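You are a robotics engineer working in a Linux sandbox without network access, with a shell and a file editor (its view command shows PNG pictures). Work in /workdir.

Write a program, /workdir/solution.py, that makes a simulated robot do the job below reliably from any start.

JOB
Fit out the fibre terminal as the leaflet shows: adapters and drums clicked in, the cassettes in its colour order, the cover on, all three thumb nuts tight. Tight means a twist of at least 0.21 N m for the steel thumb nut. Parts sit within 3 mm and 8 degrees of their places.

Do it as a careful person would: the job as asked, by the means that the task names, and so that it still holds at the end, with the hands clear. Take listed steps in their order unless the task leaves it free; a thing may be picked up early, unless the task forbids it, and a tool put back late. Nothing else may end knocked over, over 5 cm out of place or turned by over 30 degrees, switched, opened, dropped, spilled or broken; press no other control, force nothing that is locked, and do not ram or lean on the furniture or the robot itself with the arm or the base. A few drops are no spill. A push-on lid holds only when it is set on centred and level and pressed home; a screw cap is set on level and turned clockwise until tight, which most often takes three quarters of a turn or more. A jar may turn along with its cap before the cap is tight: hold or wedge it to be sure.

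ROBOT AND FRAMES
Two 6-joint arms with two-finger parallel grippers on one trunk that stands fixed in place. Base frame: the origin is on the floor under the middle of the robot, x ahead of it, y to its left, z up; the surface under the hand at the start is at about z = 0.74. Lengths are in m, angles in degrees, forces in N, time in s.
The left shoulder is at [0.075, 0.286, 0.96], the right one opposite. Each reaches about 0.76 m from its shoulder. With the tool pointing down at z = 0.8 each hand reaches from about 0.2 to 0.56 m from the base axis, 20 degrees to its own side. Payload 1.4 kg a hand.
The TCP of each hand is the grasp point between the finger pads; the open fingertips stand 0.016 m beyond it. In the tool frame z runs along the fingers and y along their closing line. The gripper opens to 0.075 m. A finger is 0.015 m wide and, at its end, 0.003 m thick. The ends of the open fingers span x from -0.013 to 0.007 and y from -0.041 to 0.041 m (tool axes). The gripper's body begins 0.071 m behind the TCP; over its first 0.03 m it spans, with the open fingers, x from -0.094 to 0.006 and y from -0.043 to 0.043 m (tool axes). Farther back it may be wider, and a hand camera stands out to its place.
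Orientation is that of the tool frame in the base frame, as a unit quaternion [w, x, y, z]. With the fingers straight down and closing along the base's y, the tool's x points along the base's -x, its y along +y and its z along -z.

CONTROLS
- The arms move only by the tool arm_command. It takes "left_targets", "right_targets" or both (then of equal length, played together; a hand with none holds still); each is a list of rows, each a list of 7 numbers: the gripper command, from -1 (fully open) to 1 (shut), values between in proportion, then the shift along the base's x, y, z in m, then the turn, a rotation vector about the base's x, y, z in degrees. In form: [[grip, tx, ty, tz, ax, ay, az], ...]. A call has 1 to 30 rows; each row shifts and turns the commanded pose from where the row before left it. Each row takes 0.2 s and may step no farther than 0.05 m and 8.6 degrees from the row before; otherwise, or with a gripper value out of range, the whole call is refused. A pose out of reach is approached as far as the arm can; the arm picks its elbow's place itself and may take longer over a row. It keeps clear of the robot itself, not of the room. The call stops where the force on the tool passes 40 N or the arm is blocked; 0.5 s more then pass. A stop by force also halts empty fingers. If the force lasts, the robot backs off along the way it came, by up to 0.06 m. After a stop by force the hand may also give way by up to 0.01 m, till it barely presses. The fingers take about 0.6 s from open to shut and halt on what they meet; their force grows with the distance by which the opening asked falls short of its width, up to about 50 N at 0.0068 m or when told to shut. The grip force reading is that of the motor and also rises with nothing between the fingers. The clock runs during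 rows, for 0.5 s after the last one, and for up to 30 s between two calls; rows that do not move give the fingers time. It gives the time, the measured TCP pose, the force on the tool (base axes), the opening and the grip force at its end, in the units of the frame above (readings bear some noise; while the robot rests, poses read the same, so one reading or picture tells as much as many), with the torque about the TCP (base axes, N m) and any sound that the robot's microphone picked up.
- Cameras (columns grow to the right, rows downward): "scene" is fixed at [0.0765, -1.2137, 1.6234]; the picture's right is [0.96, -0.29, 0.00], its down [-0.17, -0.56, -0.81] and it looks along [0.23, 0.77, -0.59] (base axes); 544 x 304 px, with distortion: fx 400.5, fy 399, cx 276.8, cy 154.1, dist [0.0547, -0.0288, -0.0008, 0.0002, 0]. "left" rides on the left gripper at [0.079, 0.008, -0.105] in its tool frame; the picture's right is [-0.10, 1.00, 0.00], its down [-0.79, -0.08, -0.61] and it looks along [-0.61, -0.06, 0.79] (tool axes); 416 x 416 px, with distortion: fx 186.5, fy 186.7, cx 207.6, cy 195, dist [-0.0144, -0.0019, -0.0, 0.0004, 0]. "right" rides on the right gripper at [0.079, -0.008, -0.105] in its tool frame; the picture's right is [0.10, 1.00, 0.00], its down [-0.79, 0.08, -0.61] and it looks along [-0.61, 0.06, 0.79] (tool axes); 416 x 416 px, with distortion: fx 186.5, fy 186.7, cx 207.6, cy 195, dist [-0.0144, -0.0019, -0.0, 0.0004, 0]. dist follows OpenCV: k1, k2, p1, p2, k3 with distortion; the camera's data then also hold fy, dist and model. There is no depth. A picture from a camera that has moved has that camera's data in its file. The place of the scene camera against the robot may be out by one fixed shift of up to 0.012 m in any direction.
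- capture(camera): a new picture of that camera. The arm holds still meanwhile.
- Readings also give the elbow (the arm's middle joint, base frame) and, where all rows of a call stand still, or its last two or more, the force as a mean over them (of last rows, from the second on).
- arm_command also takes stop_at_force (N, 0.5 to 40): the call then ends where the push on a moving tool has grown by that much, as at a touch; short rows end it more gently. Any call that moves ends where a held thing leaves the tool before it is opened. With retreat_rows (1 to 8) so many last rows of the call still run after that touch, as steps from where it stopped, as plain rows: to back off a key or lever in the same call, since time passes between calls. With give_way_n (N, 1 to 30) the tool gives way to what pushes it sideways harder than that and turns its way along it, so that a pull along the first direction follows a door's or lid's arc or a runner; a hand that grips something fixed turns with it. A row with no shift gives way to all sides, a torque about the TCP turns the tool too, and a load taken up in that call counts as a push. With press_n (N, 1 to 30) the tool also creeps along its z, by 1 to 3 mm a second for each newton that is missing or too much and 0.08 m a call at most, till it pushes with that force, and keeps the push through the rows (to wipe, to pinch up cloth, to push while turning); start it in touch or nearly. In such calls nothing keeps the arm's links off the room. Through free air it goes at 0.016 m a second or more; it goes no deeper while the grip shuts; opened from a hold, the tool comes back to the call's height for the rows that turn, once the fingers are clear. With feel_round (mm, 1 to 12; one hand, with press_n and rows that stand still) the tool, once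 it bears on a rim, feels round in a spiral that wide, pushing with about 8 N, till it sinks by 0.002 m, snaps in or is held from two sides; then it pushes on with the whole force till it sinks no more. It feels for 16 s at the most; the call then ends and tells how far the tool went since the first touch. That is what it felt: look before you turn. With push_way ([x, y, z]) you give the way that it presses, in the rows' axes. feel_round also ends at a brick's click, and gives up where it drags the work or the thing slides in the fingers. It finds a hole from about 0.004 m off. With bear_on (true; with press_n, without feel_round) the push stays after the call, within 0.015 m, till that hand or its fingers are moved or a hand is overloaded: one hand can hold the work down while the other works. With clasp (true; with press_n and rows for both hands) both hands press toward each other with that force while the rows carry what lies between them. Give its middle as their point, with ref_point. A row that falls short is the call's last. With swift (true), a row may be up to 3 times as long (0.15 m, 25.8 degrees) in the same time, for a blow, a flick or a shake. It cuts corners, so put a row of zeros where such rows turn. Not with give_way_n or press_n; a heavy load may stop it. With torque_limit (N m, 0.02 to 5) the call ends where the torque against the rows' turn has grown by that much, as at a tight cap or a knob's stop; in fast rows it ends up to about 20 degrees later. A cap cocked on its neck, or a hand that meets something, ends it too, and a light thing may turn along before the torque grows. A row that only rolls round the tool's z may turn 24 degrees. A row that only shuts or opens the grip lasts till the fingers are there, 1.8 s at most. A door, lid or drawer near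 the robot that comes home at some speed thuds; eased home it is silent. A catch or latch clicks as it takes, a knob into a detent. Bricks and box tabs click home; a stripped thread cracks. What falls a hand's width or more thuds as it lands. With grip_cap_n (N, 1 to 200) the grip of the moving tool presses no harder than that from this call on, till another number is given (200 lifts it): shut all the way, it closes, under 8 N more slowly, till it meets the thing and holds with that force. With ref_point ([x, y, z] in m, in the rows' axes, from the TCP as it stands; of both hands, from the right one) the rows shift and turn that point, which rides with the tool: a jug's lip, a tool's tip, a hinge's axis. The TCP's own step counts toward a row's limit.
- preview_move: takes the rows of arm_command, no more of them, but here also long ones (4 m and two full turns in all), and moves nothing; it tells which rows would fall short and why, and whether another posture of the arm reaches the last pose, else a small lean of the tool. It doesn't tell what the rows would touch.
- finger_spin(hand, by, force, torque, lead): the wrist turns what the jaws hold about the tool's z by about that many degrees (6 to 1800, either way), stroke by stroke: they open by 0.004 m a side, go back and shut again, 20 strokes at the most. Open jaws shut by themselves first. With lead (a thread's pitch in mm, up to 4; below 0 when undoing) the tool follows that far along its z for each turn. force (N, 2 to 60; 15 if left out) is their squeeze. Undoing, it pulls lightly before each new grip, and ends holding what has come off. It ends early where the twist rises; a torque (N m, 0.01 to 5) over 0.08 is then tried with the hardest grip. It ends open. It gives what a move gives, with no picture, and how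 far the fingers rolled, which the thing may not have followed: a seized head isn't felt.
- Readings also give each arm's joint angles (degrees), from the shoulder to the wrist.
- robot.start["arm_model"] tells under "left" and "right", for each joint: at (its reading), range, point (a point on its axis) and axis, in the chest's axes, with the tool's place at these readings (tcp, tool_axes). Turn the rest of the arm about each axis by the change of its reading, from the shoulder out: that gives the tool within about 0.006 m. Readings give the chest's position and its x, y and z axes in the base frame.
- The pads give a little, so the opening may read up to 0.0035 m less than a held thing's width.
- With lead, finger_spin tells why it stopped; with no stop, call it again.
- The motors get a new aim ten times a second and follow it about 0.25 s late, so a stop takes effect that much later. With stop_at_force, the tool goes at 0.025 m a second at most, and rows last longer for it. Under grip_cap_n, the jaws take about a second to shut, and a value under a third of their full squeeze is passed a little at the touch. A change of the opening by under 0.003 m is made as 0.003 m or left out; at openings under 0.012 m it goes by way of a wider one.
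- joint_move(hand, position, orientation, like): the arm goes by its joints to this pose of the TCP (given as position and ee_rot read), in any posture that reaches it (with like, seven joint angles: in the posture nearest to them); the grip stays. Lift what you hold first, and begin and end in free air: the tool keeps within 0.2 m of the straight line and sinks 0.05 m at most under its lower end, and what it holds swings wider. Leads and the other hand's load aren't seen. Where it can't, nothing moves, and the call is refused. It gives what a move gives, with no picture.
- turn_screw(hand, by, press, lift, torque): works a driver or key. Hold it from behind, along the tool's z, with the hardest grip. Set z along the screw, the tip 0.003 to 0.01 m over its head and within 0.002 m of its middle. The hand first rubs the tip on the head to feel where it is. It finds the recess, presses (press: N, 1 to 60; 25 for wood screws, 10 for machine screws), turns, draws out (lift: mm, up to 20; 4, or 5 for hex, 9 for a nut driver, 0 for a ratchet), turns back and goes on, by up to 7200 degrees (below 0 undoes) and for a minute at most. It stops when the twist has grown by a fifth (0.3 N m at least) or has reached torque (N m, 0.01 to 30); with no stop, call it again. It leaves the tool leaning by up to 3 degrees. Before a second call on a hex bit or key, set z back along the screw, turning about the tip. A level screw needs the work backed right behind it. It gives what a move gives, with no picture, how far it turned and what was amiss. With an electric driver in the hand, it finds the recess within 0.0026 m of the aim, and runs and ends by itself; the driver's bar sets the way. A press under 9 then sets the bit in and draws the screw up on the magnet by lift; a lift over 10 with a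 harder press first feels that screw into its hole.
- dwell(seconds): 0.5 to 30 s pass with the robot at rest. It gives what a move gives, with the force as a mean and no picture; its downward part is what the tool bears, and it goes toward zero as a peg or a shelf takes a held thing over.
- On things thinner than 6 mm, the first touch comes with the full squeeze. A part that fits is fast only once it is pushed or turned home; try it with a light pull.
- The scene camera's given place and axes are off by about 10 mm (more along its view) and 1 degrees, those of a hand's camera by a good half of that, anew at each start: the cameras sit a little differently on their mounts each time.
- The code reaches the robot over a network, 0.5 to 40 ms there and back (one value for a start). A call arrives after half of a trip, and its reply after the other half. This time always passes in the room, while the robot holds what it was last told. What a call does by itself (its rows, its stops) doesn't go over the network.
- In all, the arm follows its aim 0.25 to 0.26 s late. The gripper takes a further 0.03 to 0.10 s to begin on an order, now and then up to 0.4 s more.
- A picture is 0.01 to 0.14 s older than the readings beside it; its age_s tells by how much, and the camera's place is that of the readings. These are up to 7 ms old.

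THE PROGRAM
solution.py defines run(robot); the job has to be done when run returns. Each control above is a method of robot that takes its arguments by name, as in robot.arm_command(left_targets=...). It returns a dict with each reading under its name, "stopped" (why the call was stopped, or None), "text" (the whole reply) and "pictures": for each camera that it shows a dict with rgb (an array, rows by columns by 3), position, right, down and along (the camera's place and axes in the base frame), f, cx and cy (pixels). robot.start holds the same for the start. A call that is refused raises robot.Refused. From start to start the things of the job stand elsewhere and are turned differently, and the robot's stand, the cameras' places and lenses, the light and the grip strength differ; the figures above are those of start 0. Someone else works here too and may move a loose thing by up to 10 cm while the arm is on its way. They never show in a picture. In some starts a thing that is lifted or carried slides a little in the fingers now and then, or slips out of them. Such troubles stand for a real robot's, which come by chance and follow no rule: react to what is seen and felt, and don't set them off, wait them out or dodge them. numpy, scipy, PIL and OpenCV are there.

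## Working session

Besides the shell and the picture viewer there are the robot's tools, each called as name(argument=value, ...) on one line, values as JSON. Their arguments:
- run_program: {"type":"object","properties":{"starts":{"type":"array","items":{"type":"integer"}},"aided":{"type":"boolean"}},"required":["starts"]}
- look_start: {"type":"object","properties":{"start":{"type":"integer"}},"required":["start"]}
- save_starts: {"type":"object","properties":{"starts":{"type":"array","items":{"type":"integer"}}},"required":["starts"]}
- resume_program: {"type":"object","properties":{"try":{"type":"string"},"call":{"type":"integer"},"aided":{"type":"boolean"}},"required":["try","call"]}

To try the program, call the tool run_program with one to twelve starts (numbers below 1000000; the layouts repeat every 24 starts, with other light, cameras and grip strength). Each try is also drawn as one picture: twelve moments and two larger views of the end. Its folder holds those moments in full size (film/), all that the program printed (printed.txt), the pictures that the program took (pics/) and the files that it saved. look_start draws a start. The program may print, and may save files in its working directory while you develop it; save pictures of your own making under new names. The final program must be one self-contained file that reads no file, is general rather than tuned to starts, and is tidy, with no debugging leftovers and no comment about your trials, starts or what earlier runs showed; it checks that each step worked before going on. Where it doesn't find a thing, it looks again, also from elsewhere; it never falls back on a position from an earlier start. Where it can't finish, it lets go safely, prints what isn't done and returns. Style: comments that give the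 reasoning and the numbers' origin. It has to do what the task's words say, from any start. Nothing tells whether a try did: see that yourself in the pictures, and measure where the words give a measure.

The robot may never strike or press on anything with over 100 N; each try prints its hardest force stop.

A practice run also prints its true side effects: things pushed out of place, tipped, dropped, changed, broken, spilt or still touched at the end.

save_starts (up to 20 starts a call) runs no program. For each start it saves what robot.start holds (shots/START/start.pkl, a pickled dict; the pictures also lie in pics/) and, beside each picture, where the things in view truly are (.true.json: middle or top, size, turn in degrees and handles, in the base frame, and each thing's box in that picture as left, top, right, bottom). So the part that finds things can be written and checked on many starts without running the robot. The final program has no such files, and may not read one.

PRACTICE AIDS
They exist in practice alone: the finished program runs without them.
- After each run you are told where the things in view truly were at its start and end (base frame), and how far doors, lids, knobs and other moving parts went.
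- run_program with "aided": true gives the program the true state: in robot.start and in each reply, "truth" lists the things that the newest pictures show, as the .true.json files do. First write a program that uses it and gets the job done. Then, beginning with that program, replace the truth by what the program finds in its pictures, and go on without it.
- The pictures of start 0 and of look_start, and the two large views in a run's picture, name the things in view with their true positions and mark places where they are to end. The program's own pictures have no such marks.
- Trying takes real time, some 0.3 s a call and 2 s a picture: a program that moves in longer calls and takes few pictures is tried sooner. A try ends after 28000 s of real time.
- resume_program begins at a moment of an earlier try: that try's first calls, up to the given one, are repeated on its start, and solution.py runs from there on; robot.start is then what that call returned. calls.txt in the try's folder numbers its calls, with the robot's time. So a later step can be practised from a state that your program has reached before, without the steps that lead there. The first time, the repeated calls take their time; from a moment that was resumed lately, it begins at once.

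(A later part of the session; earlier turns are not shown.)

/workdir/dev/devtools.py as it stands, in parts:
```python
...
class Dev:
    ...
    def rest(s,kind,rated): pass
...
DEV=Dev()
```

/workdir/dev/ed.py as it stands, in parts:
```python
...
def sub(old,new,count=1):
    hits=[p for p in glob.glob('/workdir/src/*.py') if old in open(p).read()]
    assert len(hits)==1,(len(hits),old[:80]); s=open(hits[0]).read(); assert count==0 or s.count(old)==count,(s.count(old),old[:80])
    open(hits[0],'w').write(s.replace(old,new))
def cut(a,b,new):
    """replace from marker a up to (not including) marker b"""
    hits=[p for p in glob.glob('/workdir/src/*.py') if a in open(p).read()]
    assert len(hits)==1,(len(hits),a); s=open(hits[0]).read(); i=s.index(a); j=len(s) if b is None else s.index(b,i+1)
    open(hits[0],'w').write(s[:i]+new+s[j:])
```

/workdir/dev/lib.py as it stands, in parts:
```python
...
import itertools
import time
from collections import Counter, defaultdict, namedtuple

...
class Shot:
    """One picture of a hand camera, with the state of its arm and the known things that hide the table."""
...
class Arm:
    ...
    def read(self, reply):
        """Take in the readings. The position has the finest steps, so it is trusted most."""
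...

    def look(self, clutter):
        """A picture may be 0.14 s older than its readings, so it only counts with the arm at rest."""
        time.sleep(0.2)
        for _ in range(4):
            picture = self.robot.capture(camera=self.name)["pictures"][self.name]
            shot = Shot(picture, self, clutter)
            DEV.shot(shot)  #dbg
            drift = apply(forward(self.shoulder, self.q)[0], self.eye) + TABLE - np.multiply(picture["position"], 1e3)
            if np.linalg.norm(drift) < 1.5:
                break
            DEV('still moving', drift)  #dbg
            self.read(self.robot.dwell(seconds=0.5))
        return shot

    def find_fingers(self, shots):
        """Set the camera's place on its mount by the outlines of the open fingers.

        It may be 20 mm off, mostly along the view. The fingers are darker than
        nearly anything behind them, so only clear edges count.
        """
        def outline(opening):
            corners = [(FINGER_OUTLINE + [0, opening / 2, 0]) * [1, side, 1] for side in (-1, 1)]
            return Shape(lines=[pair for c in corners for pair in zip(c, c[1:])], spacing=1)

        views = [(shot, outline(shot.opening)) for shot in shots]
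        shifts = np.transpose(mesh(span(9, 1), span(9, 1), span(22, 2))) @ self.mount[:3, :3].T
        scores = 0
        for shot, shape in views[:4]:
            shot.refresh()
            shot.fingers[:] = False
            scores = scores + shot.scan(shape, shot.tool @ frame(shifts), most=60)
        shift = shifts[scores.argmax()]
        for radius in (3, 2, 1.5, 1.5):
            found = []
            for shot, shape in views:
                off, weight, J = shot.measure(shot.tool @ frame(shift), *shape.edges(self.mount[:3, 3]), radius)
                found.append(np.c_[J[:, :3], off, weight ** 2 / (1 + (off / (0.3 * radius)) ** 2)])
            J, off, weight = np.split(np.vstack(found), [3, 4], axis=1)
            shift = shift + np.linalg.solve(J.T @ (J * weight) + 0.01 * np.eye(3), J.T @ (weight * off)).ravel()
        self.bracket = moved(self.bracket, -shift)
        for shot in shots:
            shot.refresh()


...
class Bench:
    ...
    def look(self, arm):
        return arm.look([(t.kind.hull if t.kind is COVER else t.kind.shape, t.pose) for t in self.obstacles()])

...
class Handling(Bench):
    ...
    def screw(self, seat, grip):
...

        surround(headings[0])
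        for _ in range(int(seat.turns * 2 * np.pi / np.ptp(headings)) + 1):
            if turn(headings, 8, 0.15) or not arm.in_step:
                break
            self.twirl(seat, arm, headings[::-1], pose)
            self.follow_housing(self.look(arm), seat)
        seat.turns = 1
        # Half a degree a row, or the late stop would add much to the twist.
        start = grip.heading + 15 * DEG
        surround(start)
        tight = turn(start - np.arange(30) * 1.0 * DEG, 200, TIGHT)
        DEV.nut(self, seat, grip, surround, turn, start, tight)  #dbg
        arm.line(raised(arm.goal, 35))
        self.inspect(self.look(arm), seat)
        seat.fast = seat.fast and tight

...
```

```bash
cd /workdir; cat src/f_bench.py
```

```text
# --------------------------------------------------------------- the bench

CROSSING = 112  # least height of a hand between places: the handle of the fitted cover is 90 high


def misplaced(A, B):
    """How far the housing's corners lie apart at two poses, or at one and each of many."""
    return np.linalg.norm(apply(A, HOUSING.corners) - apply(B, HOUSING.corners), axis=-1).max(-1)


class Thing:
    """A part, at a pose on the bench or on its seat in the housing, or a fixture."""

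    def __init__(self, kind, pose):
        self.kind, self.pose, self.seat = kind, pose, None
        self.held = False
        self.former = []  # poses that it was moved away from

    @property
    def upright(self):
        return self.pose[2, 2] > np.cos(8 * DEG)

    def gap(self, kind, poses):
        """Room in plan view between this thing and one of that kind at each pose, up to 80 mm."""
        room = np.minimum(self.kind.beyond(self.pose, poses[:, :3, 3]) - kind.radius, 80)
        near = room < 80
        inside = room[near] + kind.radius - kind.half.min()
        room[near] = np.minimum(kind.beyond(poses[near], apply(self.pose, self.kind.outline)).min(-1), inside)
        return np.minimum(room, 80)


class Bench:
    """What is known of the work place, and how the cameras find it out."""

    def __init__(self, robot):
        self.arms = [Arm(robot, name) for name in SHOULDERS]
        self.housing = Thing(HOUSING, flat(540, 0))  # only where to look first
        self.things = []
        self.mirages = []  # things that a closer look did not find
        self.fixtures = [Thing(TRUNK, np.eye(4))]
        self.strip = self.leaflet = self.table = None
        self.parked = set()
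        self.surveys = 0

    @property
    def loose(self):
        return [thing for thing in self.things if not thing.seat and not thing.held]

    @property
    def missing(self):
        return [kind for kind in KINDS if sum(thing.kind is kind for thing in self.things) < kind.count]

    def set_housing(self, pose):
        self.housing.pose = pose
        for thing in self.things:
            if thing.seat:
                thing.pose = pose @ thing.seat.pose

    def assign(self, seat, thing):
        seat.thing, seat.fast, thing.seat, thing.pose = thing, False, seat, self.housing.pose @ seat.pose

    def forget(self, thing):
        self.things.remove(thing)
        if thing.seat:
            thing.seat.thing, thing.seat.fast = None, False

    def obstacles(self, *but):
        return [t for t in [self.housing] + self.things + self.fixtures if t not in but and not t.held]

    def screens(self, *but):
        """Things that may hide others from a camera."""
        return [(t.kind.shape, t.pose) for t in self.things if t not in but and not t.held and t.kind is not COVER]

    def on_table(self, kind, poses):
        """How far the footprint lies inside the table's edges at each pose."""
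        corners = apply(poses, kind.outline if kind.round else kind.corners)[..., :2]
        return np.minimum(corners - self.table[0], self.table[1] - corners).min((-1, -2))

    def clearance(self, arm, poses, opening, obstacles):
        """The least room round the hand at each pose, beyond a margin, up to 8 mm.

        The margin is 1.5 mm at the fingertips and grows by 0.04 of the distance
        from them, for a tool that leans two degrees more than it should.
        """
        points = hand_points(opening, arm.mount)
        margin = 1.5 + 0.04 * np.linalg.norm(points - TIP[:3, 3], axis=1)
        world = apply(poses, points)
        room = np.where(points[:, 2] < 0, world[..., 2], np.inf)
        for thing in obstacles:
            hull = thing.kind.hull
            if len(poses) and apart(poses, thing.pose).min() < hull.radius + 200:
                local = apply(inverse(thing.pose), world)
                near = ((local > hull.low - 15) & (local < hull.high + 15)).all(-1)
                room[near] = np.minimum(room[near], hull.distance(local[near]))
        return np.minimum((room - margin).min(1), 8)

    # ---- moving a camera about

    def look(self, arm):
        return arm.look([(t.kind.hull if t.kind is COVER else t.kind.shape, t.pose) for t in self.obstacles()])

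    def travel(self, arm, goal, opening=None):
        """Take one hand to a pose, with the other out of its way."""
        for other in self.arms:
            if other is not arm:
                self.park(other)
        self.parked.discard(arm)
        # At the crossing height the leaflet has leant 40 mm back from its foot.
        fence = apply(self.leaflet.pose, LEAFLET.outline)[:, 0].min() + 20 if self.leaflet else np.inf
        arm.cross(goal, CROSSING, fence, opening)

    def park(self, arm):
        if arm not in self.parked:
            arm.cross(frame([270, 420 * arm.side, 230], pointing(25 * DEG * arm.side, 0)), CROSSING, np.inf)
            self.parked.add(arm)

    def vantages(self, arm, target, distances):
        """Poses that show the target from these distances, 16 degrees from the tool's z,
        in the half of the picture that the fingers leave free; also their tilts and rolls."""
        heading = np.arctan2(*(target - arm.shoulder)[1::-1])
        yaw, tilt, roll, distance = mesh(heading + span(30, 30) * DEG, np.arange(0, 41, 8) * DEG,
                                         span(90, 30) * DEG, distances)
        R = pointing(yaw, tilt, roll)
        sight = arm.mount[:3, 3] + np.outer(distance, [-np.sin(16 * DEG), 0, np.cos(16 * DEG)])
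        poses = frame(target - np.einsum("nij,nj->ni", R, sight), R)
        good = (arm.leeway(poses) > 5) & (poses[:, 2, 3] > CROSSING) & (poses[:, 1, 3] * arm.side > -170)
        good[good] = self.clearance(arm, raised(poses[good], -25), WIDEST, self.obstacles()) > 5
        return poses[good], tilt[good], roll[good]

    def look_at(self, arm, target, distance, turn=0.0):
        """A picture of the target from as steeply above as may be, with a roll near turn (degrees)."""
        poses, tilt, roll = self.vantages(arm, np.asarray(target, float), np.multiply(distance, [1, 1.2, 1.5, 1.9]))
        if not len(poses):
            raise Trouble(f"the {arm.name} camera cannot get a view")
        far = np.linalg.norm(poses[:, :3, 3] - target, axis=1)
        best = poses[np.argmin(tilt / DEG + 0.25 * abs(roll / DEG - turn) + 0.15 * far)]
        self.travel(arm, best, None if arm.thing else WIDEST)
        return self.look(arm)

    def nearest_arm(self, point):
        return min(self.arms, key=lambda arm: abs(arm.shoulder[1] - point[1]) + 80 * (arm in self.parked))

    # ---- the housing, and the arms' errors

    @property
    def covered(self):
        return any(thing.seat and thing.kind is COVER for thing in self.things)

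    def sight_housing(self, shot, reach, others=()):
        """The housing as this picture shows it near where it is expected, or None."""
        others = self.screens() + list(others)
        shape = CLOSED if self.covered else HOUSING.shape
        # A cover in the hand dims the edges behind it.
        dimmed = 0.08 * (self.covered or any(arm.thing and arm.thing.kind is COVER for arm in self.arms))
        best = (None, 0)
        for reach in sorted({reach, 25}):
            pose, share = refind_housing(shot, self.housing.pose, reach, others, shape=shape)
            DEV.fit(shot, 'closed' if self.covered else 'housing', pose, share)  #dbg
            DEV('housing', DEV.six(step_to(self.housing.pose, pose)), share)  #dbg
            # A fit that barely moves the housing needs less evidence than one that does.
            moved_by = misplaced(pose, self.housing.pose)
            level = not self.table or (abs(pose[2, 3]) < 12 and pose[2, 2] > np.cos(3 * DEG))
            merit = level * (share + dimmed - (0.54 if moved_by < 7 else 0.63))
            best = max(best, (pose, merit), key=lambda result: result[1])
            if merit > 0.14:
                break
        return best[0]

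    def seek_housing(self, arm):
        """Look for the housing from one place after another; the picture and its pose in it."""
        for dx, dy, turn in ((0, 0, 0), (0, 0, -60), (-70, 50, 30), (70, -50, -30), (-70, -70, 0), (70, 70, 60)):
            shot = self.look_at(arm, self.housing.pose[:3, 3] + [dx, dy, 0], 360, turn * arm.side)
            pose = self.sight_housing(shot, 25)
            pose = find_housing(shot) if pose is None else pose
            if pose is not None:
                self.set_housing(levelled(pose))
                return shot, pose
        raise Trouble("the housing is not to be seen")

    def calibrate(self):
        """Find each arm's joint offsets from views of the housing in very different postures."""
        sightings = []
        for arm in self.arms:
            arm.find_fingers([Shot(arm.robot.start["pictures"][arm.name], arm)])
        for arm in self.arms:
            shot, pose = self.seek_housing(arm)
            own = [(shot, inverse(shot.pose) @ pose)]
            poses = self.vantages(arm, self.housing.pose[:3, 3], (270, 350))[0]
            angles = backward(arm.shoulder, poses)[0] * [3, 2, 2, 1.5, 1.5, 0.5]  # by their usual ranges
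            chosen = [np.linalg.norm(angles - angles.mean(0), axis=1).argmax()]
            while len(chosen) < 7:
                chosen.append(np.linalg.norm(angles[:, None] - angles[chosen], axis=2).min(1).argmax())
            for i in sorted(chosen, key=lambda i: angles[i, 5] * arm.side):
                self.fit_arms(sightings + own)
                self.travel(arm, poses[i])
                shot = self.look(arm)
                pose = self.sight_housing(shot, 25)
                pose = find_housing(shot) if pose is None else pose
                if pose is not None:
                    own.append((shot, inverse(shot.pose) @ pose))
            arm.find_fingers([shot for shot, _ in own])
            sightings += own
        self.fit_arms(sightings)

    def fit_arms(self, sightings):
        """Joint offsets, camera leans and the housing's place that best explain the sightings.

        A sighting is good to about 1 mm and 0.25 degrees, and one far off counts for little.
        Offsets are expected within 3 degrees, a camera's lean about the fingertips within 0.4.
        """
        def unpack(x):
            for arm, part in zip(self.arms, x[3:].reshape(2, 9)):
                arm.offsets, arm.lean = part[:6], part[6:]
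            return flat(*x[:3])

        def misses(x):
            housing = unpack(x)
            steps = [step_to(housing, shot.arm.true_pose(shot.q) @ shot.arm.mount @ seen) for shot, seen in sightings]
            steps = np.array(steps) / np.repeat([1, 0.25 * DEG], 3)
            size = (steps ** 2).mean(1, keepdims=True) / 6 + 1e-9
            steps *= np.sqrt(np.log1p(size) / size)
            return np.r_[steps.ravel(), x[3:] / np.tile(np.repeat([3, 0.4], [6, 3]) * DEG, 2)]

        x = np.concatenate([self.housing.pose[:2, 3], [yaw_of(self.housing.pose)]]
                           + [np.r_[arm.offsets, arm.lean] for arm in self.arms])
        result = least_squares(misses, x, x_scale=np.r_[100, 100, np.ones(19)], method="lm", xtol=1e-4, ftol=1e-4)
        self.set_housing(unpack(result.x))
        DEV('fit_arms', len(sightings), result.x[:2], result.x[2:] / DEG, 'rms', np.sqrt((result.fun[:-18].reshape(-1, 6) ** 2).mean(1)))  #dbg

    # ---- the table and the loose parts

    def survey(self):
        """Pictures of the whole table. Each further survey takes them from other places."""
        x, y, turn = ((0, 0, 0), (-50, 70, 60), (50, -60, -60), (0, 110, -30))[self.surveys % 4]
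        self.surveys += 1
        places = ((500, 130), (340, 130), (340, 400), (500, 400), (660, 400), (660, 130))
        return [self.look_at(arm, [a + x, (b + y) * arm.side, 0], 330, turn)
                for arm in sorted(self.arms, key=lambda arm: arm in self.parked) for a, b in places]

    def map_table(self, shots):
        """Find the table's edges, the dark strip and the leaflet, steep views counting most."""
        xs, ys = np.arange(150, 1000, 3), np.arange(-800, 800, 3)

        def level(z):
            return np.stack(np.broadcast_arrays(xs[:, None], ys, z), -1)

        def share(colour, z):
            grid, votes, weights = level(z), 0, 1e-4
            for shot in shots:
                way = shot.pose[:3, 3] - grid
                weight = shot.shows(grid) * (way[..., 2] / np.linalg.norm(way, axis=-1)) ** 8
                votes = votes + weight * shot.sample(shot.pixels(grid), shot.colours[colour].astype(np.float32))
                weights = weights + weight
            return votes / weights

        bare = share("table", 0)
        front = xs[np.argmax(bare[:, abs(ys) < 450].mean(1) > 0.5)]
        sides = ys[bare[(xs > front) & (xs < front + 450)].mean(0) > 0.5]
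        self.table = [[front, sides.min()], [front + 640, sides.max()]]
        # The strip lies along the front edge, and the leaflet stands at the back.
        depth = (xs[:, None] - front) * (ys > sides.min() + 20) * (ys < sides.max() - 20)
        depth = depth * (HOUSING.beyond(self.housing.pose, level(0)) > 15)
        dark = (share("black", STRIP.height) - bare) * (depth > 30) * (depth < 130)
        self.strip = Thing(STRIP, best_oblong(dark, xs, ys, STRIP.half, (0, 9), 90 + span(4, 1)))
        taken = (1 - 2 * bare) * (depth > 390) * (depth < 640)
        self.leaflet = Thing(LEAFLET, best_oblong(taken, xs, ys, LEAFLET.half - [5, 0], (0, 20), -90 + span(12, 1.5)))
        self.fixtures[1:] = [self.strip, self.leaflet]
        DEV('table', np.ravel(self.table), 'strip', DEV.xyw(self.strip.pose), 'leaflet', DEV.xyw(self.leaflet.pose))  #dbg

    def rests(self, kind, pose):
        """How a part at about this pose may be lying: as it is or, if it is an adapter,
        flat on the table, flat across the strip, or leaning on the strip's end."""
        along, across, _ = (inverse(self.strip.pose) @ pose)[:3, 3]
        past_end = abs(along) - STRIP.half[0]
        if kind not in (SINGLE, TWIN) or abs(across) > 20 or past_end > 25:
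            return [pose]
        square = yaw_of(pose) + wrapped(yaw_of(self.strip.pose) - yaw_of(pose), np.pi)
        rests = [flat(*pose[:2, 3], yaw, STRIP.height) for yaw in (yaw_of(pose), square) if past_end < 10]
        if past_end > -15:
            outward = np.sign(along * np.cos(square - yaw_of(self.strip.pose)))
            rests += [flat(*pose[:2, 3], square, 6) @ frame(R=rot(1, outward * tilt * DEG)) for tilt in (16, 25)]
        return rests + [levelled(pose)] * bool(past_end > 0)

    def sight(self, shot, kind, pose, reach, others, akin=True):
        """A loose part's pose in a picture, within reach of a guess, and how sure that is (up to 1)."""
        turns = [0] if kind.round else span(reach / 2, 3)
        pose = best_painted(shot, kind, around(pose, span(reach, max(2, reach / 10)), turns), others, akin)[0]
        results = []
        for rest in self.rests(kind, pose):
            level = rest[2, 2] > np.cos(8 * DEG)
            rest = slid_along_view(shot, pose, step_to(pose, rest))
            poses = around(rest, span(4, max(1, kind.radius / 80)), [0] if kind.round else span(min(8, 400 / kind.radius), 1.5))
            found, share = shot.search(kind.shape, poses, STANDING if level else LEANING, others)
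            match = paint_match(shot, kind, found[None], others, akin)[0][0]
            DEV.fit(shot, kind.name, found, share, f'm{match:.2f}')  #dbg
            # The fit may have drifted along the view, and a round part's turn means nothing.
            found = slid_along_view(shot, found, np.r_[found[:3, :3].T @ UP * (rest - found)[2, 3], 0, 0, 0])
            found = frame(found[:3, 3], rest[:3, :3]) if kind.round else levelled(found, rest[2, 3]) if level else found
            # Edges and colours should agree, but very good edges will do alone. The cover's are faint.
            share += 0.15 * (kind is COVER)
            results.append((found, np.clip(match + 0.1, share - 0.3, share) + 0.05 * level))
        return max(results, key=lambda result: result[1])

    def take_stock(self, shots):
        """Add the parts that these pictures show and that are not yet known.

        A true part shows in most of the pictures that have its place in view, though up to
        30 mm elsewhere; steep views count most.
        """
        def weight(shot, pose):
            return (1 + (apart(shot.pose, pose) / shot.pose[2, 3]) ** 2) ** -2

        def namesakes(pose):
            near = [min(spots[shot], key=lambda s: apart(s[1], pose), default=None) for shot in shots]
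            return [(shot, s) for shot, s in zip(shots, near) if s and apart(s[1], pose) < 30]

        def support(pose):
            votes = {shot: match for shot, (match, _) in namesakes(pose)}
            views = [shot for shot in shots if shot in votes or paint_match(shot, kind, pose[None], screens)[1][0]]
            return np.average([votes.get(shot, 0) for shot in views] + [0], weights=[weight(s, pose) for s in views] + [0.1])

        def claim(pose):
            for shot, taken in namesakes(pose):
                spots[shot] = [s for s in spots[shot] if s is not taken]

        def trust(pose):
            return 0.6 ** sum(t.kind is kind and apart(t.pose, pose) < 20 for t in self.mirages)

        for kind in self.missing:
            known = [thing for thing in self.things if thing.kind is kind]
            screens = self.screens(*known) + [(HOUSING.shape, self.housing.pose)]
            spots = {shot: spot(shot, kind, 0, screens) for shot in shots}
            for thing in known:
                claim(thing.pose)
            found = []
            while len(found) < kind.count - len(known) + 2:
                rated = [(support(pose) * match ** 0.5 * trust(pose), weight(shot, pose), shot, pose)
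                         for shot in shots for match, pose in spots[shot] if self.is_vacant(kind, pose)]
                score, _, shot, pose = max(rated, key=lambda r: r[0] * r[1] ** 0.3, default=(0, 0, 0, 0))
                if score < 0.25:
                    break
                claim(pose)
                pose, sureness = self.sight(shot, kind, pose, 4, screens, akin=False)
                DEV.stock(kind, score, pose, sureness)  #dbg
                found += [(score * sureness, pose)] if sureness > 0.42 else []
            for _, pose in sorted(found, key=lambda f: -f[0]):
                if kind in self.missing and self.is_vacant(kind, pose):
                    self.things.append(Thing(kind, pose))

    def is_vacant(self, kind, pose):
        """Whether a part could lie here: on the table, and not in something else."""
        others = [t for t in self.obstacles() if t is not self.strip or kind not in (SINGLE, TWIN)]
        return self.on_table(kind, pose) > -15 and all(
            t.gap(kind, pose[None])[0] > -7 - kind.radius / 8 and t.kind.beyond(t.pose, pose[:3, 3]) > 6 for t in others)
```

```bash
cd /workdir/dev; cat ed.py; cat devtools.py; python - <<'E'
from ed import *
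cut('''    def look(self, clutter):''','''    def find_fingers''','''    def look(self, clutter):
        """A picture may be 0.14 s older than the readings, so it is only taken with the arm at rest."""
        for _ in range(6):
            before = self.tool
            self.read(self.robot.dwell(seconds=0.5))
            if np.linalg.norm((self.tool - before)[:3, 3]) < 1:
                break
            DEV('still moving', (self.tool - before)[:3, 3])  #dbg
        shot = Shot(self.robot.capture(camera=self.name)["pictures"][self.name], self, clutter)
        DEV.shot(shot)  #dbg
        return shot

''')
sub('import time\n','')
sub('# Half a degree a row','# One degree a row')
E
cd ..; grep -n "time\." src/*.py; ./build; sed -i 's/^CAP=230/CAP=620/' dev/x5.py
```

```text
"""edit helper: sub(old,new) finds the one source file that holds old"""
import glob
def sub(old,new,count=1):
    hits=[p for p in glob.glob('/workdir/src/*.py') if old in open(p).read()]
    assert len(hits)==1,(len(hits),old[:80]); s=open(hits[0]).read(); assert count==0 or s.count(old)==count,(s.count(old),old[:80])
    open(hits[0],'w').write(s.replace(old,new))
def cut(a,b,new):
    """replace from marker a up to (not including) marker b"""
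    hits=[p for p in glob.glob('/workdir/src/*.py') if a in open(p).read()]
    assert len(hits)==1,(len(hits),a); s=open(hits[0]).read(); i=s.index(a); j=len(s) if b is None else s.index(b,i+1)
    open(hits[0],'w').write(s[:i]+new+s[j:])
import os, pickle, time, traceback, numpy as np, builtins
np.set_printoptions(precision=1,suppress=True,linewidth=190)
class Dev:
    def __init__(s):
        live='/runs/' in os.getcwd() or os.path.exists('.link')
        s.f=open('log.txt','w') if live else None; s.g=open('calls.log','w') if live else None
        s.meta=[]; s.t0=time.time(); s.truth=None; s.clock=0; s.n=0; s.hook=lambda job: None; s.nut=lambda *a: None; s.saved=0
    def __call__(s,*a):
        builtins.print(f'[{s.clock:.0f}s c{s.n} p{len(s.meta)-1}]',*[round(float(x),2) if isinstance(x,(float,np.floating)) else x for x in a],file=s.f,flush=True)
    def shot(s,shot):
        shot.index=len(s.meta); s.meta.append(dict(arm=shot.arm.name,q=shot.q,opening=shot.opening,focal=shot.focal,centre=shot.centre,lens=shot.lens,mount=shot.arm.mount,offsets=shot.arm.offsets,fits=[],time=s.clock,clutter=None,table=shot.arm.table_colour))
        if s.g and len(s.meta)%25==0: pickle.dump(s.meta,open('meta.pkl','wb'))
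    def fit(s,shot,name,pose,share,tag=''):
        if hasattr(shot,'index') and s.meta: s.meta[shot.index]['fits'].append((name,np.linalg.inv(shot.pose)@pose,share,tag)); s.meta[shot.index].update(mount=shot.arm.mount,offsets=shot.arm.offsets,table=shot.arm.table_colour)
    def six(s,v): return np.r_[v[:3],np.degrees(v[3:])]
    def xyw(s,T): return np.array([T[0,3],T[1,3],np.degrees(np.arctan2(T[1,0],T[0,0])),T[2,3],np.degrees(np.arccos(min(1,T[2,2])))]).round().astype(int)
    def stock(s,kind,score,pose,sure): s('stock',kind.name,score,sure,s.xyw(pose))
    def rest(s,kind,rated): pass
    def crash(s): s('CRASH',traceback.format_exc())
    def job(s,job): s.J=job; s.hook(job)
    def height(s,job,shot,seat):
        import lib; S=job.place_of(seat,0); P,sh=shot.search(lib.NUT.shape,lib.raised(S,lib.span(5,1)[:,None]+4),lib.SEATED); s.fit(shot,lib.NUT.name,P,sh,'nut'); s('height',s.six(lib.step_to(S,P))[2],sh)
    def watch(s,robot):
        class W:
            start=robot.start; Refused=robot.Refused
            def __getattr__(w,k):
                def f(**kw):
                    r=getattr(robot,k)(**kw); s.clock=r.get('time',s.clock); s.truth=r.get('truth',s.truth); s.last=r; s.n+=1
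                    h=next((n for n in('left','right') if n+'_targets' in kw or n in(kw.get('hand'),kw.get('camera'))),'left'); rows=np.array(kw.get(h+'_targets',[[0]*7]))
                    extra=[l[:200] for l in r['text'].splitlines() if not l.startswith(('left','right','chest','time','stops so','truth'))] if k!='capture' else ''
                    if s.g and k!='capture': builtins.print(s.n,f'{s.clock:.1f}',k[:3],h[0],len(rows),f'g{rows[-1,0]:.2f}',rows[:,1:4].sum(0)*1e3,rows[:,4:].sum(0),{a:b for a,b in kw.items() if np.isscalar(b) and a not in('hand','camera')} or '','>',np.array(r[h+'_position'])*1e3-[0,0,740],r[h+'_contact_force'],r[h+'_moment'],round(r[h+'_grip_width']*1e3,1),r[h+'_grasp_force'],extra or '',file=s.g,flush=True)
                    for l in extra:
                        if l.startswith('heard') and 'snap' not in l: s('HEARD',l)
                    return r
                return f
        s.truth=robot.start.get('truth'); return W()
    def save(s):
        if s.g: pickle.dump(s.meta,open('meta.pkl','wb'))
        s('cpu',time.process_time(),'wall',time.time()-s.t0)
DEV=Dev()
```

```bash
cd /workdir; cat src/c_parts.py
```

```text
# All sizes below were measured in close pictures of the hand cameras. A part's
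# origin is the middle of its underside, with x along its longer side.

SLOTS = [(-75.8, 6.7)] + [(-44.3 + 37.9 * i, 13.2) for i in range(4)]  # middle, half width
RAIL_Y, STACK, CRADLE, MIDDLE_ROW, POST_X, NOTCHES = -55, (-55, 47), (62, 47), -8, 113, (-70, 0, 70)
HALF_X, HALF_Y, WALL, RIM, FLOOR = 130, 105, 3.4, 32.8, 3.1
LID = 33.6  # the cover's top, over its own rim
HANDLE = (-34.5, 34.5, -6.7, 6.7, LID, 57.3)
FINGERTIPS = np.array([[-6.5, 0, 16], [6.5, 0, 16]])  # the ends of a finger's edge, in tool axes


def housing_solids():
    """Boxes and tubes of the housing without its floor; -y is the notched front."""
    inner_x, inner_y = HALF_X - WALL, HALF_Y - WALL
    boxes = mirrored((inner_x, HALF_X, -HALF_Y, HALF_Y, FLOOR, RIM), y=False)
    boxes += [(-inner_x, inner_x, inner_y, HALF_Y, FLOOR, RIM), (-inner_x, inner_x, -HALF_Y, -inner_y, FLOOR, 11)]
    ends = [-inner_x] + [x + side for x in NOTCHES for side in (-11, 11)] + [inner_x]
    boxes += [(a, b, -HALF_Y, -inner_y, 11, RIM) for a, b in zip(ends[::2], ends[1::2])]
    rail = [(-94, 94, -8, 8, FLOOR, 17)]
    ends = [-94] + [x + side * half for x, half in SLOTS for side in (-1, 1)] + [94]
    for a, b in zip(ends[::2], ends[1::2]):
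        rail += mirrored((a, b, 1.7, 8, 17, 24), x=False)
    cradle = [(-36, 36, -20, 20, FLOOR, 9)] + mirrored((40.4, 44.8, -16, 16, FLOOR, 15.5), y=False)
    cradle += mirrored((30, 40, 25.3, 30, FLOOR, 15.7))
    tubes = [(*STACK, 2.7, 0, FLOOR, 46.6), (0, MIDDLE_ROW, 14.6, 11.6, FLOOR, 9)]
    for side in (-1, 1):
        tubes += [(STACK[0] + side * 38, STACK[1], 2.7, 0, FLOOR, 42.8), (side * 62, MIDDLE_ROW, 4.8, 0, FLOOR, 18.5),
                  (side * POST_X, 0, 8, 0, FLOOR, 63), (side * POST_X, 0, 2.7, 0, 63, 74)]
    return boxes + shifted(rail, 0, RAIL_Y) + shifted(cradle, *CRADLE), tubes


def adapter_shape(half, caps):
    boxes = [(-half, half, -13.7, 13.7, 0, 9)] + mirrored((half, half + 4.7, -1.5, 1.5, 0, 9), y=False)
    for x in caps:
        boxes += mirrored((x - 4.4, x + 4.4, 13.7, 18.9, 1, 8), x=False)
    return Shape(boxes, lines=[((-half, y, 9), (half, y, 9)) for y in (-4.25, 4.25)], spacing=1)


def cassette_shape():
    boxes = [(-50, 50, -28, 28, 0, 4)] + mirrored((-50, 50, 25.1, 28, 4, 9), x=False)
    boxes += mirrored((47.1, 50, -25.1, 25.1, 4, 9), y=False)
    return Shape(boxes, [(0, 0, 9.2, 3.7, 4, 8.5)] + [(x, 0, 12.5, 11.1, 4, 7.5) for x in (-29, 29)])


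def grommet_shape():
    return Shape([(-10.6, 10.6, -2.1, 2.1, 0, 22)] + mirrored((-14.2, 14.2, 2.1, 7.5, 0, 22), x=False), spacing=1)


def cover_lines():
    """The cover is clear, so its edges are drawn as lines that nothing of it hides."""
    label = np.array(rectangle(30, 8, LID + 0.3))
    return np.array([*rectangle(HALF_X - 0.8, HALF_Y - 0.8, LID), *label + [0, 87.4, 0], *label - [0, 87.4, 0]])


def housing_shape(closed):
    boxes, tubes = housing_solids()
    boxes = [(-HALF_X, HALF_X, -HALF_Y, HALF_Y, 0, FLOOR), *boxes] + [np.add(HANDLE, [0, 0, 0, 0, RIM, RIM])] * closed
    return Shape(boxes, tubes, cover_lines() + RIM * UP if closed else (), spacing=2.5)


def patch(xs, ys, z):
    return np.transpose(mesh(xs, ys, [z]))


def disc(radius, z):
    return np.vstack([[0, 0, 0], circle(8) * radius / 2, circle(8) * radius]) + z * UP


# Degrees about the jaws' closing line. At 52 the camera would be as low as the fingertips.
TILTS = (-8, 0, 8, 16, 22, 28, 35, 42, 49)


class Hold:
    """A way to hold a part: across width, with the fingers ending tip above its underside.

    It has one tool pose (in the part's axes) for each heading that the part's symmetry
    makes alike. A rough hold is off the middle, or steep, and only serves to fetch the part.
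    """

    def __init__(self, width, tip, tilt, headings, at=(0, 0), turn=0, rough=False):
        self.width, self.tip, self.tilt, self.turn = width, tip, tilt, turn
        self.rough = rough or tilt > 35
        R = pointing(0, tilt * DEG)
        # The middle of the pads' ends comes over the place, their lowest corner to tip.
        position = -R @ [0, 0, 11]
        position[2] = tip - (FINGERTIPS @ R.T)[:, 2].min()
        self.headings = np.multiply(headings, DEG)
        self.pose = flat(*at, turn * DEG) @ frame(position, R)
        self.poses = flat(0, 0, self.headings) @ self.pose


class Kind:
    """A sort of thing. Its marks are points of known colour, the most telling first. Each of
    its grasps is (width, tip, place, turn), the first being the one by which it is fitted.
    Shut fingertips press it home at its button, and draw it along by one of its handles."""

    def __init__(self, name, count, shape, marks=(), grasps=(), hull=None, button=None, handles=None):
        self.name, self.count, self.shape, self.marks = name, count, shape, marks
        self.round = not len(shape.boxes)
        self.height, self.radius = shape.high[2], shape.radius
        self.button = np.array(button or (0, 0, self.height))
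        self.handles = np.array(handles or [self.button])
        self.hull = hull or (shape if self.round else Shape([np.c_[shape.low, shape.high]], spacing=20))
        self.corners = np.array(list(itertools.product(*np.c_[shape.low, shape.high])))
        self.half = shape.high[:2]
        sides = [np.linspace(a, b, int(np.linalg.norm(np.subtract(b, a)) / 12) + 2) for a, b in rectangle(*self.half, 0)]
        self.outline = circle(12) * self.radius if self.round else np.vstack(sides)
        headings = range(0, 360, 15 if self.round else 180)
        self.holds = [Hold(width, tip, tilt, headings, *place, rough=i > 0)
                      for i, (width, tip, *place) in enumerate(grasps) for tilt in TILTS]

    def beyond(self, poses, points):
        """How far, in plan view, points lie outside the footprint at each pose."""
        local = abs(apply(inverse(poses), points)[..., :2])
        if self.round:
            return np.linalg.norm(local, axis=-1) - self.radius
        x, y = np.moveaxis(local - self.half, -1, 0)
        return np.hypot(np.maximum(x, 0), np.maximum(y, 0)) + np.minimum(np.maximum(x, y), 0)


def adapter(colour, count, half, caps):
    marks = [(colour, patch(span(half - 2, 2.2), (-11, -8, 8, 11), 9)), ("pale", patch(span(half - 2, 2.2), [0], 9)),
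             ("black", patch(caps, (-16.5, 16.5), 8))]
    return Kind(colour + " adapter", count, adapter_shape(half, caps), marks, [(38, 0)])


def housing():
    """It is slid by a wall: at the corners' sides, the middles, and between the notches."""
    kind = Kind("housing", 1, housing_shape(False), hull=Shape(*housing_solids(), spacing=20))
    places = [((x, HALF_Y - WALL / 2), 0) for x in (-100, -35, 35, 100)] + [((HALF_X - WALL / 2, y), 90) for y in (-65, 65)]
    kind.holds = [Hold(WALL, 16, tilt, (0, 180), at, turn + flip)
                  for at, turn in places for flip in (0, 180) for tilt in (0, 16, 28)]
    return kind


HOUSING = housing()
SINGLE, TWIN = adapter("blue", 1, 6.4, [0]), adapter("green", 4, 12.9, [-6.4, 6.4])
SPLITTER = Kind("splitter", 1, Shape([(-40, 40, -25, 25, 0, 12)], lines=rectangle(32, 10.9, 12)),
                [("pale", patch(span(29, 9.7), (-8.5, 8.5), 12)), ("black", patch(span(36, 12), (-21, -16, 16, 21), 12))],
                [(50, 0), (50, 0, (-25, 0))], handles=[(-28, 0, 12), (28, 0, 12)])
CASSETTES = [Kind(colour + " cassette", 1, cassette_shape(), [(colour, patch(span(47, 15.7), span(25, 12.5), 7))],
                  [(56, 0), (56, 0, (-35, 0))], button=(20, 18, 4), handles=[(-29, 0, 4), (29, 0, 4)])
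             for colour in ("blue", "orange", "green", "brown")]  # from the bottom up, as in the leaflet
NUT = Kind("thumb nut", 3, Shape(tubes=[(0, 0, 7, 0, 0, 5.2), (0, 0, 14, 0, 5.2, 13.5), (0, 0, 13, 0, 14.6, 15)], spacing=1),
           [("steel", disc(11, 15))], [(28, 3)], hull=Shape(tubes=[(0, 0, 14, 0, 0, 15)]))
CAPSULE = Kind("capsule", 1, Shape(tubes=[(0, 0, 11, 0, 0, 23), (0, 0, 11.2, 0, 23, 30)], spacing=1),
               [("orange", disc(8, 30))], [(22, 12)])
DRUM = Kind("drum", 2, Shape(tubes=[(0, 0, 14.5, 0, 0, 19.4), (0, 0, 16.4, 12.1, 19.4, 22)], spacing=1),
            [("yellow", disc(14, 22))], [(32, 7), (32, 13)])
GROMMET = Kind("grommet", 3, grommet_shape(), [("black", np.transpose(mesh(span(12, 6), (-5, 5), (2, 20))))],
               [(15, 6), (15, 12, (-8, 0)), (29, 12, (0, 0), 90)])
CLOSED = housing_shape(True)
COVER = Kind("cover", 1, Shape([HANDLE], lines=[*cover_lines(), *rectangle(HALF_X, HALF_Y, 0)], spacing=2),
             [("yellow", patch(span(27, 6.75), (83, 92), LID)), ("yellow", patch(span(27, 6.75), (-83, -92), LID)),
              ("pale", patch(span(30, 10), (-3, 3), 57))],
             [(14, LID + 3)], hull=Shape([(-HALF_X, HALF_X, -HALF_Y, HALF_Y, 0, LID), HANDLE], spacing=15),
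             handles=[(0, -80, LID), (0, 80, LID), (-90, 0, LID), (90, 0, LID)])
BY_HANDLE = [Hold(14, RIM + LID + 4, tilt, (0, 180)) for tilt in TILTS]  # holds on the closed housing
KINDS = [COVER, SPLITTER, *CASSETTES, TWIN, SINGLE, DRUM, CAPSULE, GROMMET, NUT]

# What stays put: the strip that the adapters lie on, the leaflet on its easel (which leans
# back by 25 degrees from its front, -y), and the beam that carries the arms.
STRIP = Kind("strip", 1, Shape([(-130, 130, -7, 7, 0, 8)], spacing=2), [("black", patch(span(126, 6), (-4, 4), 8))])
EASEL = Shape([(-225, 225, 0.36 * z - 85, 85, z, z + 40) for z in range(0, 320, 40)], spacing=200)
LEAFLET = Kind("leaflet", 1, EASEL, hull=EASEL)
TRUNK = Kind("trunk", 1, Shape([(-135, 135, -380, 380, 0, 165)], spacing=200))


class Seat:
    """Where a part belongs in the housing. Its underside meets the guides at the height
    entry. It is pressed home with push (N), or, without one, till it clicks."""

    def __init__(self, name, kind, x, y, z, entry, push=None):
        self.name, self.kind, self.pose, self.push = name, kind, frame([x, y, z]), push
        self.depth = entry - z
        self.thing, self.fast = None, False
        self.turns = 7  # that a nut may still need


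def leaflet_steps():
    """The seats of steps 2 to 10 of the leaflet; within each list the order is free."""
    sides = (("left", -1), ("right", 1))
    return [
        [Seat(f"adapter {i + 1}", TWIN if i else SINGLE, x, RAIL_Y, 17, 24) for i, (x, _) in enumerate(SLOTS)],
        [Seat("splitter", SPLITTER, *CRADLE, 9, 16, 10)],
        *[[Seat(kind.name, kind, *STACK, FLOOR + 9 * i, 46, 6)] for i, kind in enumerate(CASSETTES)],
        [Seat("stack nut", NUT, *STACK, FLOOR + 36, 46.6, 4)],
        [Seat("capsule", CAPSULE, 0, MIDDLE_ROW, FLOOR, 9, 8)]
        + [Seat(f"{name} drum", DRUM, 62 * side, MIDDLE_ROW, FLOOR, 18.5) for name, side in sides],
        [Seat(f"grommet {i + 1}", GROMMET, x, WALL / 2 - HALF_Y, 11, RIM, 12) for i, x in enumerate(NOTCHES)],
        [Seat("cover", COVER, 0, 0, RIM, 44, 14)],
        [Seat(f"{name} cover nut", NUT, POST_X * side, 0, RIM + LID, 74, 4) for name, side in sides],
    ]


# The hand, in tool axes. At these depths z a finger runs from its front face back
# to the given x and is so thick; measured in pictures of one hand by the other.
FINGER_Z = np.array([16, 6, -5, -12, -22, -31, -44, -52])
FINGER_BACK = np.array([-6.5, -16, -27, -35, -47, -62, -96, -96])
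FINGER_THICK = np.array([2.8, 4.5, 6.4, 7.6, 11.7, 15.5, 21.5, 24])
FINGER_FRONT = 6.8
BODY = [(-96, 10, -48, 48, -101, -62), (-76, -12, -32, 32, -170, -101)]
# The outline of a finger as its own camera sees it: x, y beyond half the opening, z.
FINGER_OUTLINE = np.array([(-39.9, 1.9, -23), (-22.8, 0.5, -5), (-5.5, 0.3, 16), (6.5, 0.3, 16),
                           (6.5, 2.8, 16), (7, 7.4, -11.5), (7.1, 11.7, -22), (7, 19.4, -40)])
TIP = frame([0, 0, 16])


def hand_pieces(opening):
    """Corner points of convex pieces that together make up the hand."""
    pieces = [list(itertools.product(*np.reshape(box, (3, 2)))) for box in BODY]
    for side in (-1, 1):
        levels = [[(x, side * (opening / 2 + y), z) for x in (FINGER_FRONT, back) for y in (0, thick)]
                  for z, back, thick in zip(FINGER_Z, FINGER_BACK, FINGER_THICK)]
        levels.append([(x, y, -70) for x, y, _ in levels[-1]])
        pieces += [lower + upper for lower, upper in zip(levels, levels[1:])]
    return np.array(pieces, float)


def hand_points(opening, mount):
    """Points over the hand's surface, closest together near the fingertips."""
    points = []
    for z in (16, 12, 7, 1, -6, -14, -23, -33, -44, -54):
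        back, thick = (np.interp(-z, -FINGER_Z, table) for table in (FINGER_BACK, FINGER_THICK))
        for x in np.linspace(back, FINGER_FRONT, int((FINGER_FRONT - back) / (6 - z / 8)) + 2):
            points += [(x, side * (opening / 2 + y), z) for side in (-1, 1) for y in (0, thick)]
    for box in BODY:
        points += itertools.product(np.linspace(*box[:2], 5), np.linspace(*box[2:4], 5), box[5:])
    # The camera is a 20 mm cube just behind its lens, on a stick from the motor.
    cube = apply(mount, list(itertools.product((-11, 0, 11), (-11, 0, 11), (-22, 0))))
    return np.vstack([points, cube, np.linspace((-12, 0, -120), cube.mean(0), 6)])
```

run_program(starts=[192], aided=true)

```text
start 192: the program ran to its end; ended at 641 s after 360 calls; force stops 0; side effects: none; picture: runs/017_start192/film.png
truly, at the start (base frame, m): terminal housing middle [0.488, -0.126, 0.777], turned -92.0 degrees; splitter cartridge middle [0.274, 0.298, 0.746], turned -131.0 degrees; blue splice cassette middle [0.378, 0.112, 0.744], turned -78.0 degrees; orange splice cassette middle [0.603, 0.083, 0.744], turned -146.0 degrees; green splice cassette middle [0.406, 0.239, 0.744], turned -73.0 degrees; brown splice cassette middle [0.537, 0.223, 0.744], turned -63.0 degrees; desiccant capsule middle [0.259, -0.522, 0.755], turned -138.0 degrees; cable grommet middle [0.296, -0.338, 0.751], turned 178.0 degrees; cable grommet middle [0.354, -0.348, 0.751], turned 82.0 degrees; cable grommet middle [0.271, -0.285, 0.751], turned -99.0 degrees; clear cover middle [0.511, -0.419, 0.768], turned -94.0 degrees; single adapter middle [0.295, 0.033, 0.753], turned -90.0 degrees; twin adapter middle [0.294, 0.134, 0.753], turned -102.0 degrees;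 twin adapter middle [0.295, 0.078, 0.753], turned -90.0 degrees; twin adapter middle [0.295, -0.008, 0.753], turned -90.0 degrees; twin adapter middle [0.327, -0.141, 0.745], turned -104.0 degrees
truly, at the end (base frame, m): terminal housing middle [0.484, -0.123, 0.777], turned -95.0 degrees; blue splice cassette middle [0.378, 0.112, 0.744], turned -78.0 degrees; orange splice cassette middle [0.603, 0.083, 0.744], turned -146.0 degrees; green splice cassette middle [0.406, 0.239, 0.744], turned -73.0 degrees; brown splice cassette middle [0.537, 0.223, 0.744], turned -63.0 degrees; desiccant capsule middle [0.259, -0.522, 0.755], turned -138.0 degrees; cable grommet middle [0.296, -0.338, 0.751], turned 178.0 degrees; cable grommet middle [0.354, -0.348, 0.751], turned 82.0 degrees; cable grommet middle [0.271, -0.285, 0.751], turned -99.0 degrees; clear cover middle [0.485, -0.122, 0.802], turned 85.0 degrees; twin adapter middle [0.295, -0.008, 0.753], turned -90.0 degrees; twin adapter middle [0.327, -0.141, 0.745], turned -104.0 degrees; slack drum middle [0.554, 0.377, 0.751], turned 179.0 degrees; slack drum middle [0.654, 0.193, 0.751], turned -82.0 degrees; steel thumb nut middle [0.476, 0.141, 0.747], turned 73.0 degrees; steel thumb nut middle [0.331, -0.24, 0.747], turned 171.0 degrees
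['left cover nut']
```

```bash
cd /workdir/runs/017_start192; grep -v "stock\|fit_arms" log.txt | sed -n '25,400p' | cut -c1-190 | grep -v "housing \[" | head -120
```

```text
[180s c107 p30] grip 13.9 [ 1.  -0.2 -0.  -0.1 -0.5 -0.2] 0.68 free [ 1.1 -0.2 -0.  -0.1 -0.4 -0.2] 0.68
[188s c110 p31] grip 13.9 [ 0.3 -0.1 -0.1  0.1 -0.3  0.2] 0.73 free [ 0.3 -0.1 -0.2  0.2 -0.3  0.2] 0.73
[191s c113 p31] still moving [-0.7 -0.6 -0.5]
[192s c115 p32] grip 13.9 [ 0.1 -0.  -0.   0.1 -0.1  0.1] 0.73 free [ 0.1 -0.  -0.   0.1 -0.1  0.1] 0.73
[196s c118 p32] landed [-0.7  1.7  3.7  0.8  0.1  0.1] depth 11.2
[197s c120 p33] grip 13.9 [ 0.  0. -0.  0. -0.  0.] 0.73 free [ 0.   0.  -0.   0.  -0.   0.1] 0.73
[197s c120 p33] inside [-0.4  1.7  4.1  0.5  0.2  0. ]
[200s c122 p33] push 14 [-0.2  1.6 -1. ] [-2.3 -0.7  9.6] 
[204s c127 p34] INSPECT cover [-0.1  0.1  0.   0.1  0.1 -0.1] 0.78
[204s c127 p34] PLAN fit right cover nut right 8 0.0 2.44
[211s c130 p35] refind thumb nut [-3.5 -1.   0.   0.   0.   0. ] 0.83
[214s c134 p36] refind thumb nut [ 0.1 -0.1  0.   0.   0.   0. ] 0.65
[220s c139 p36] took thumb nut error 1.69 26.7 [-1.7  0.   0.6  0.   0.2  0. ]
[222s c142 p37] grip 26.7 [-0.7 -0.   0.  -0.   0.3  0. ] 0.89 free [ 0.9  0.  -2.3 -0.1  1.3 -0. ] 0.93
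[222s c142 p37] stroke [210.   0.] 105.0 8
[226s c145 p38] grip 26.7 [-0.5  0.2 -0.  -0.   1.4 -0. ] 0.9 free [ 1.4  0.  -2.3 -0.1  1.6  0. ] 0.95
[231s c151 p39] grip 26.7 [ 0.3  0.1 -0.  -0.  -0.4  0. ] 0.89 free [ 1.6  0.1 -1.4 -0.1 -0.8  0. ] 0.88
[235s c154 p39] landed [-1.2  0.4  6.7  0.1 -0.   0.2] depth 7.6
[242s c156 p39] turned [-0.8  0.1  6.   0.1  0.1  1. ]
[244s c159 p40] grip 26.7 [-0.9 -0.1 -0.   0.   1.8  0. ] 0.85 free [ 1.7 -0.2 -2.3  0.1  0.9 -0. ] 0.87
[244s c159 p40] pulled [-3.8 -0.3  8.6  0.   1.1  0.9] [-1.8  0.3 -4.7] [7.7 0.8 5.5]
[248s c162 p40] stroke [210.   0.] 105.0 8
[266s c169 p41] turn 8 27.3 0.04 [  -3.9   -0.4   -0.9 -117.9]
[275s c173 p42] height 4.34 0.88
[286s c175 p42] turn 8 26.7 0.08 [  -2.5   -0.1    0.4 -185.6]
[294s c179 p43] height 5.09 0.83
[304s c181 p43] turn 8 26.7 0.07 [  -2.9   -0.9   -0.2 -116. ]
[313s c185 p44] height 5.84 0.86
[323s c187 p44] turn 8 26.7 0.06 [  -3.1   -0.7   -0.6 -154.5]
[331s c191 p45] height 3.02 0.83
[342s c193 p45] turn 8 26.7 0.1 [  -4.5   -1.     0.1 -124.7]
[350s c196 p45] still moving [-1.1  0.6 -0.1]
[351s c198 p46] height 4.41 0.87
[361s c200 p46] turn 8 26.7 0.06 [  -7.3   -0.2   -1.1 -228.6]
[369s c204 p47] height 1.68 0.8
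[380s c206 p47] turn 8 26.7 0.09 [  -6.    -1.6   -0.2 -139.8]
[388s c209 p47] still moving [-2.3 -0.6 -0. ]
[389s c211 p48] height 1.29 0.85
[399s c213 p48] turn 8 26.7 0.04 [  0.1  -0.    0.6 -96. ]
[407s c217 p49] height 2.93 0.86
[417s c219 p49] turn 8 26.7 0.04 [  -3.5   -0.6   -0.6 -218.6]
[426s c223 p50] height 0.18 0.84
[435s c225 p50] turn 8 27.0 0.08 [  -2.9   -0.9    0.3 -198. ]
[443s c229 p51] height -0.63 0.87
[456s c231 p51] turn 8 27.0 0.07 [   0.9    1.4    0.2 -214.7]
[465s c235 p52] height 1.75 0.86
[475s c237 p52] turn 8 27.0 0.16 [  -4.1   -0.5   -0.6 -264.7]
[484s c241 p53] height 2.1 0.85
[497s c248 p54] turn stopped the right arm: stopped in row 11 (right hand): the torque grew by the amount asked; the commanded pose is now the measured one 5.68
[497s c248 p54] turn 200 26.4 0.0 [-0.  0. -0. -0.]
[498s c249 p54] TEST right cover nut True
[506s c258 p55] twist 0 0.22 moment 0.02 w [-1.  -0.4 -1.3  5.4]
[507s c259 p55] twist 100 0.07 moment 0.04 w [ -1.   -0.1  -1.2 -79.1]
[508s c260 p55] twist 200 -0.01 moment 0.08 w [  -1.    -0.    -1.2 -192.7]
[509s c261 p55] twist 200 -0.01 moment 0.11 w [  -1.     0.    -1.2 -205.5]
[510s c262 p55] twist 300 -0.2 moment 0.21 w [   0.4    0.4   -1.  -283.8]
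[511s c263 p55] twist 300 -0.26 moment 0.21 w [   0.4    0.5   -1.  -304.4]
[512s c264 p55] twist 400 -0.7 moment 0.33 w [   0.3    0.7   -1.  -350.7]
[513s c265 p55] twist 400 -0.9 moment 0.29 w [   1.3    0.9   -0.9 -390.4]
[514s c266 p55] twist 0 -0.63 moment 0.01 w [  1.9   0.3  -0.8 -45.6]
[517s c270 p56] INSPECT right cover nut [-0.3 -0.1 -1.3  0.4 -1.8 -0. ] 0.68
[517s c270 p56] PLAN fit left cover nut left 16 0.87 5.11
[526s c274 p57] refind thumb nut [ 1.6 -2.9  0.   0.   0.   0. ] 0.79
[530s c278 p58] refind thumb nut [ 0.3 -0.3  0.   0.   0.   0. ] 0.82
[536s c284 p58] took thumb nut error 2.69 26.4 [-2.   0.   0.3  0.   0.3  0. ]
[538s c286 p58] still moving [-0.1 -1.3  0.9]
[540s c288 p59] grip 26.4 [-3.5 -0.1 -0.   0.   1.3 -0. ] 0.99 free [-2.8 -0.1 -0.5  0.1  1.3  0. ] 0.99
[540s c288 p59] stroke [120.   0.] 60.0 16
[545s c291 p60] grip 26.4 [-0.  0. -0. -0.  0. -0.] 0.82 free [ 0.4  0.  -0.3 -0.  -0.1 -0. ] 0.84
[550s c297 p61] grip 26.4 [ 0.2  0.  -0.  -0.   0.4 -0. ] 0.84 free [-1.4  0.   1.1 -0.   1.2 -0. ] 0.86
[554s c300 p61] landed [-0.7  1.1  7.8  0.3  0.6 -0.3] depth 7.6
[561s c302 p61] turned [ 2.4 -0.2  6.8 -0.1  0.4  0. ]
[562s c304 p61] still moving [-0.5  0.4  0.8]
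[564s c306 p62] grip 26.4 [-0.1  0.  -0.1  0.  -2.8  0. ] 0.86 free [ 1.  -0.  -0.4  0.  -5.   0. ] 0.86
[564s c306 p62] pulled [-1.3 -3.5 23.9  0.1 -1.5 -0.3] [-4.2  3.  -1.8] [-59.1  37.5 -16.5]
[570s c311 p63] grip 26.4 [ 0.4  0.1 -0.  -0.  -1.1  0. ] 0.93 free [ 1.   0.  -0.4 -0.  -1.7  0. ] 0.93
[574s c314 p63] landed [-3.8  4.9  6.3  0.4  0.5 -0.3] depth 7.6
[581s c316 p63] turned [ 0.7  1.5  6.3  0.8 -0.8  0. ]
[583s c319 p64] grip 26.4 [ 0.3  0.   0.  -0.  -0.6  0. ] 0.96 free [ 0.6 -0.  -0.2 -0.  -0.9  0. ] 0.96
[583s c319 p64] pulled [-7.8 -9.2 11.7 -0.8  1.1  0.4] [ 1.2 -1.9 -1.3] [-17.   11.   -1.8]
[590s c324 p65] grip 26.0 [-0.   0.  -0.  -0.   0.1 -0. ] 0.94 free [ 4.8 -0.2 -8.1  0.2  7.7 -0. ] 0.75
[594s c327 p65] landed [-6.   6.5  6.7  0.4  0.6 -0.3] depth 7.6
[601s c329 p65] turned [-2.6  2.9  7.1  1.5 -0.5  0.3]
[603s c332 p66] grip 26.0 [-0.  -0.1 -0.   0.  -0.1 -0. ] 0.99 free [ 0.7 -0.1 -0.6  0.  -0.4  0. ] 0.99
[603s c332 p66] pulled [-9.7 -9.4 13.9 -0.4  1.8  0.3] [-1.6  1.7 -1.2] [-22.1  14.1  -3.8]
[610s c337 p67] grip 26.0 [-0.   0.  -0.  -0.   0.1 -0. ] 0.95 free [-0.1  0.  -0.  -0.1  0.2  0. ] 0.95
[614s c340 p67] landed [-3.2  5.9  6.4  0.1  0.3 -0.2] depth 7.6
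[621s c342 p67] turned [ 2.3  2.1  7.5  1.4 -1.3  0.2]
[623s c345 p68] grip 26.4 [-0. -0. -0.  0.  0. -0.] 0.66 free [-3.7 -0.2  1.9  0.2  8.3 -0. ] 0.87
[623s c345 p68] pulled [-7.6 -7.9 11.5  0.   9.6 -0.3] [ 2.1 -2.1 -0.6] [ 8.1 -5.   4.7]
[629s c348 p68] TROUBLE the left arm: it did not get to its place
[630s c349 p68] test lift 7.1
[635s c354 p69] grip 26.0 [ 0.2 -0.1  0.   0.  -0.7 -0. ] 0.85 free [ 3.3 -0.2 -1.7  0.2 -2.1  0. ] 0.86
[640s c360 p70] refind thumb nut [0.1 0.5 0.  0.  0.  0. ] 0.78
[640s c360 p70] cpu 86.39 wall 1442.75
```

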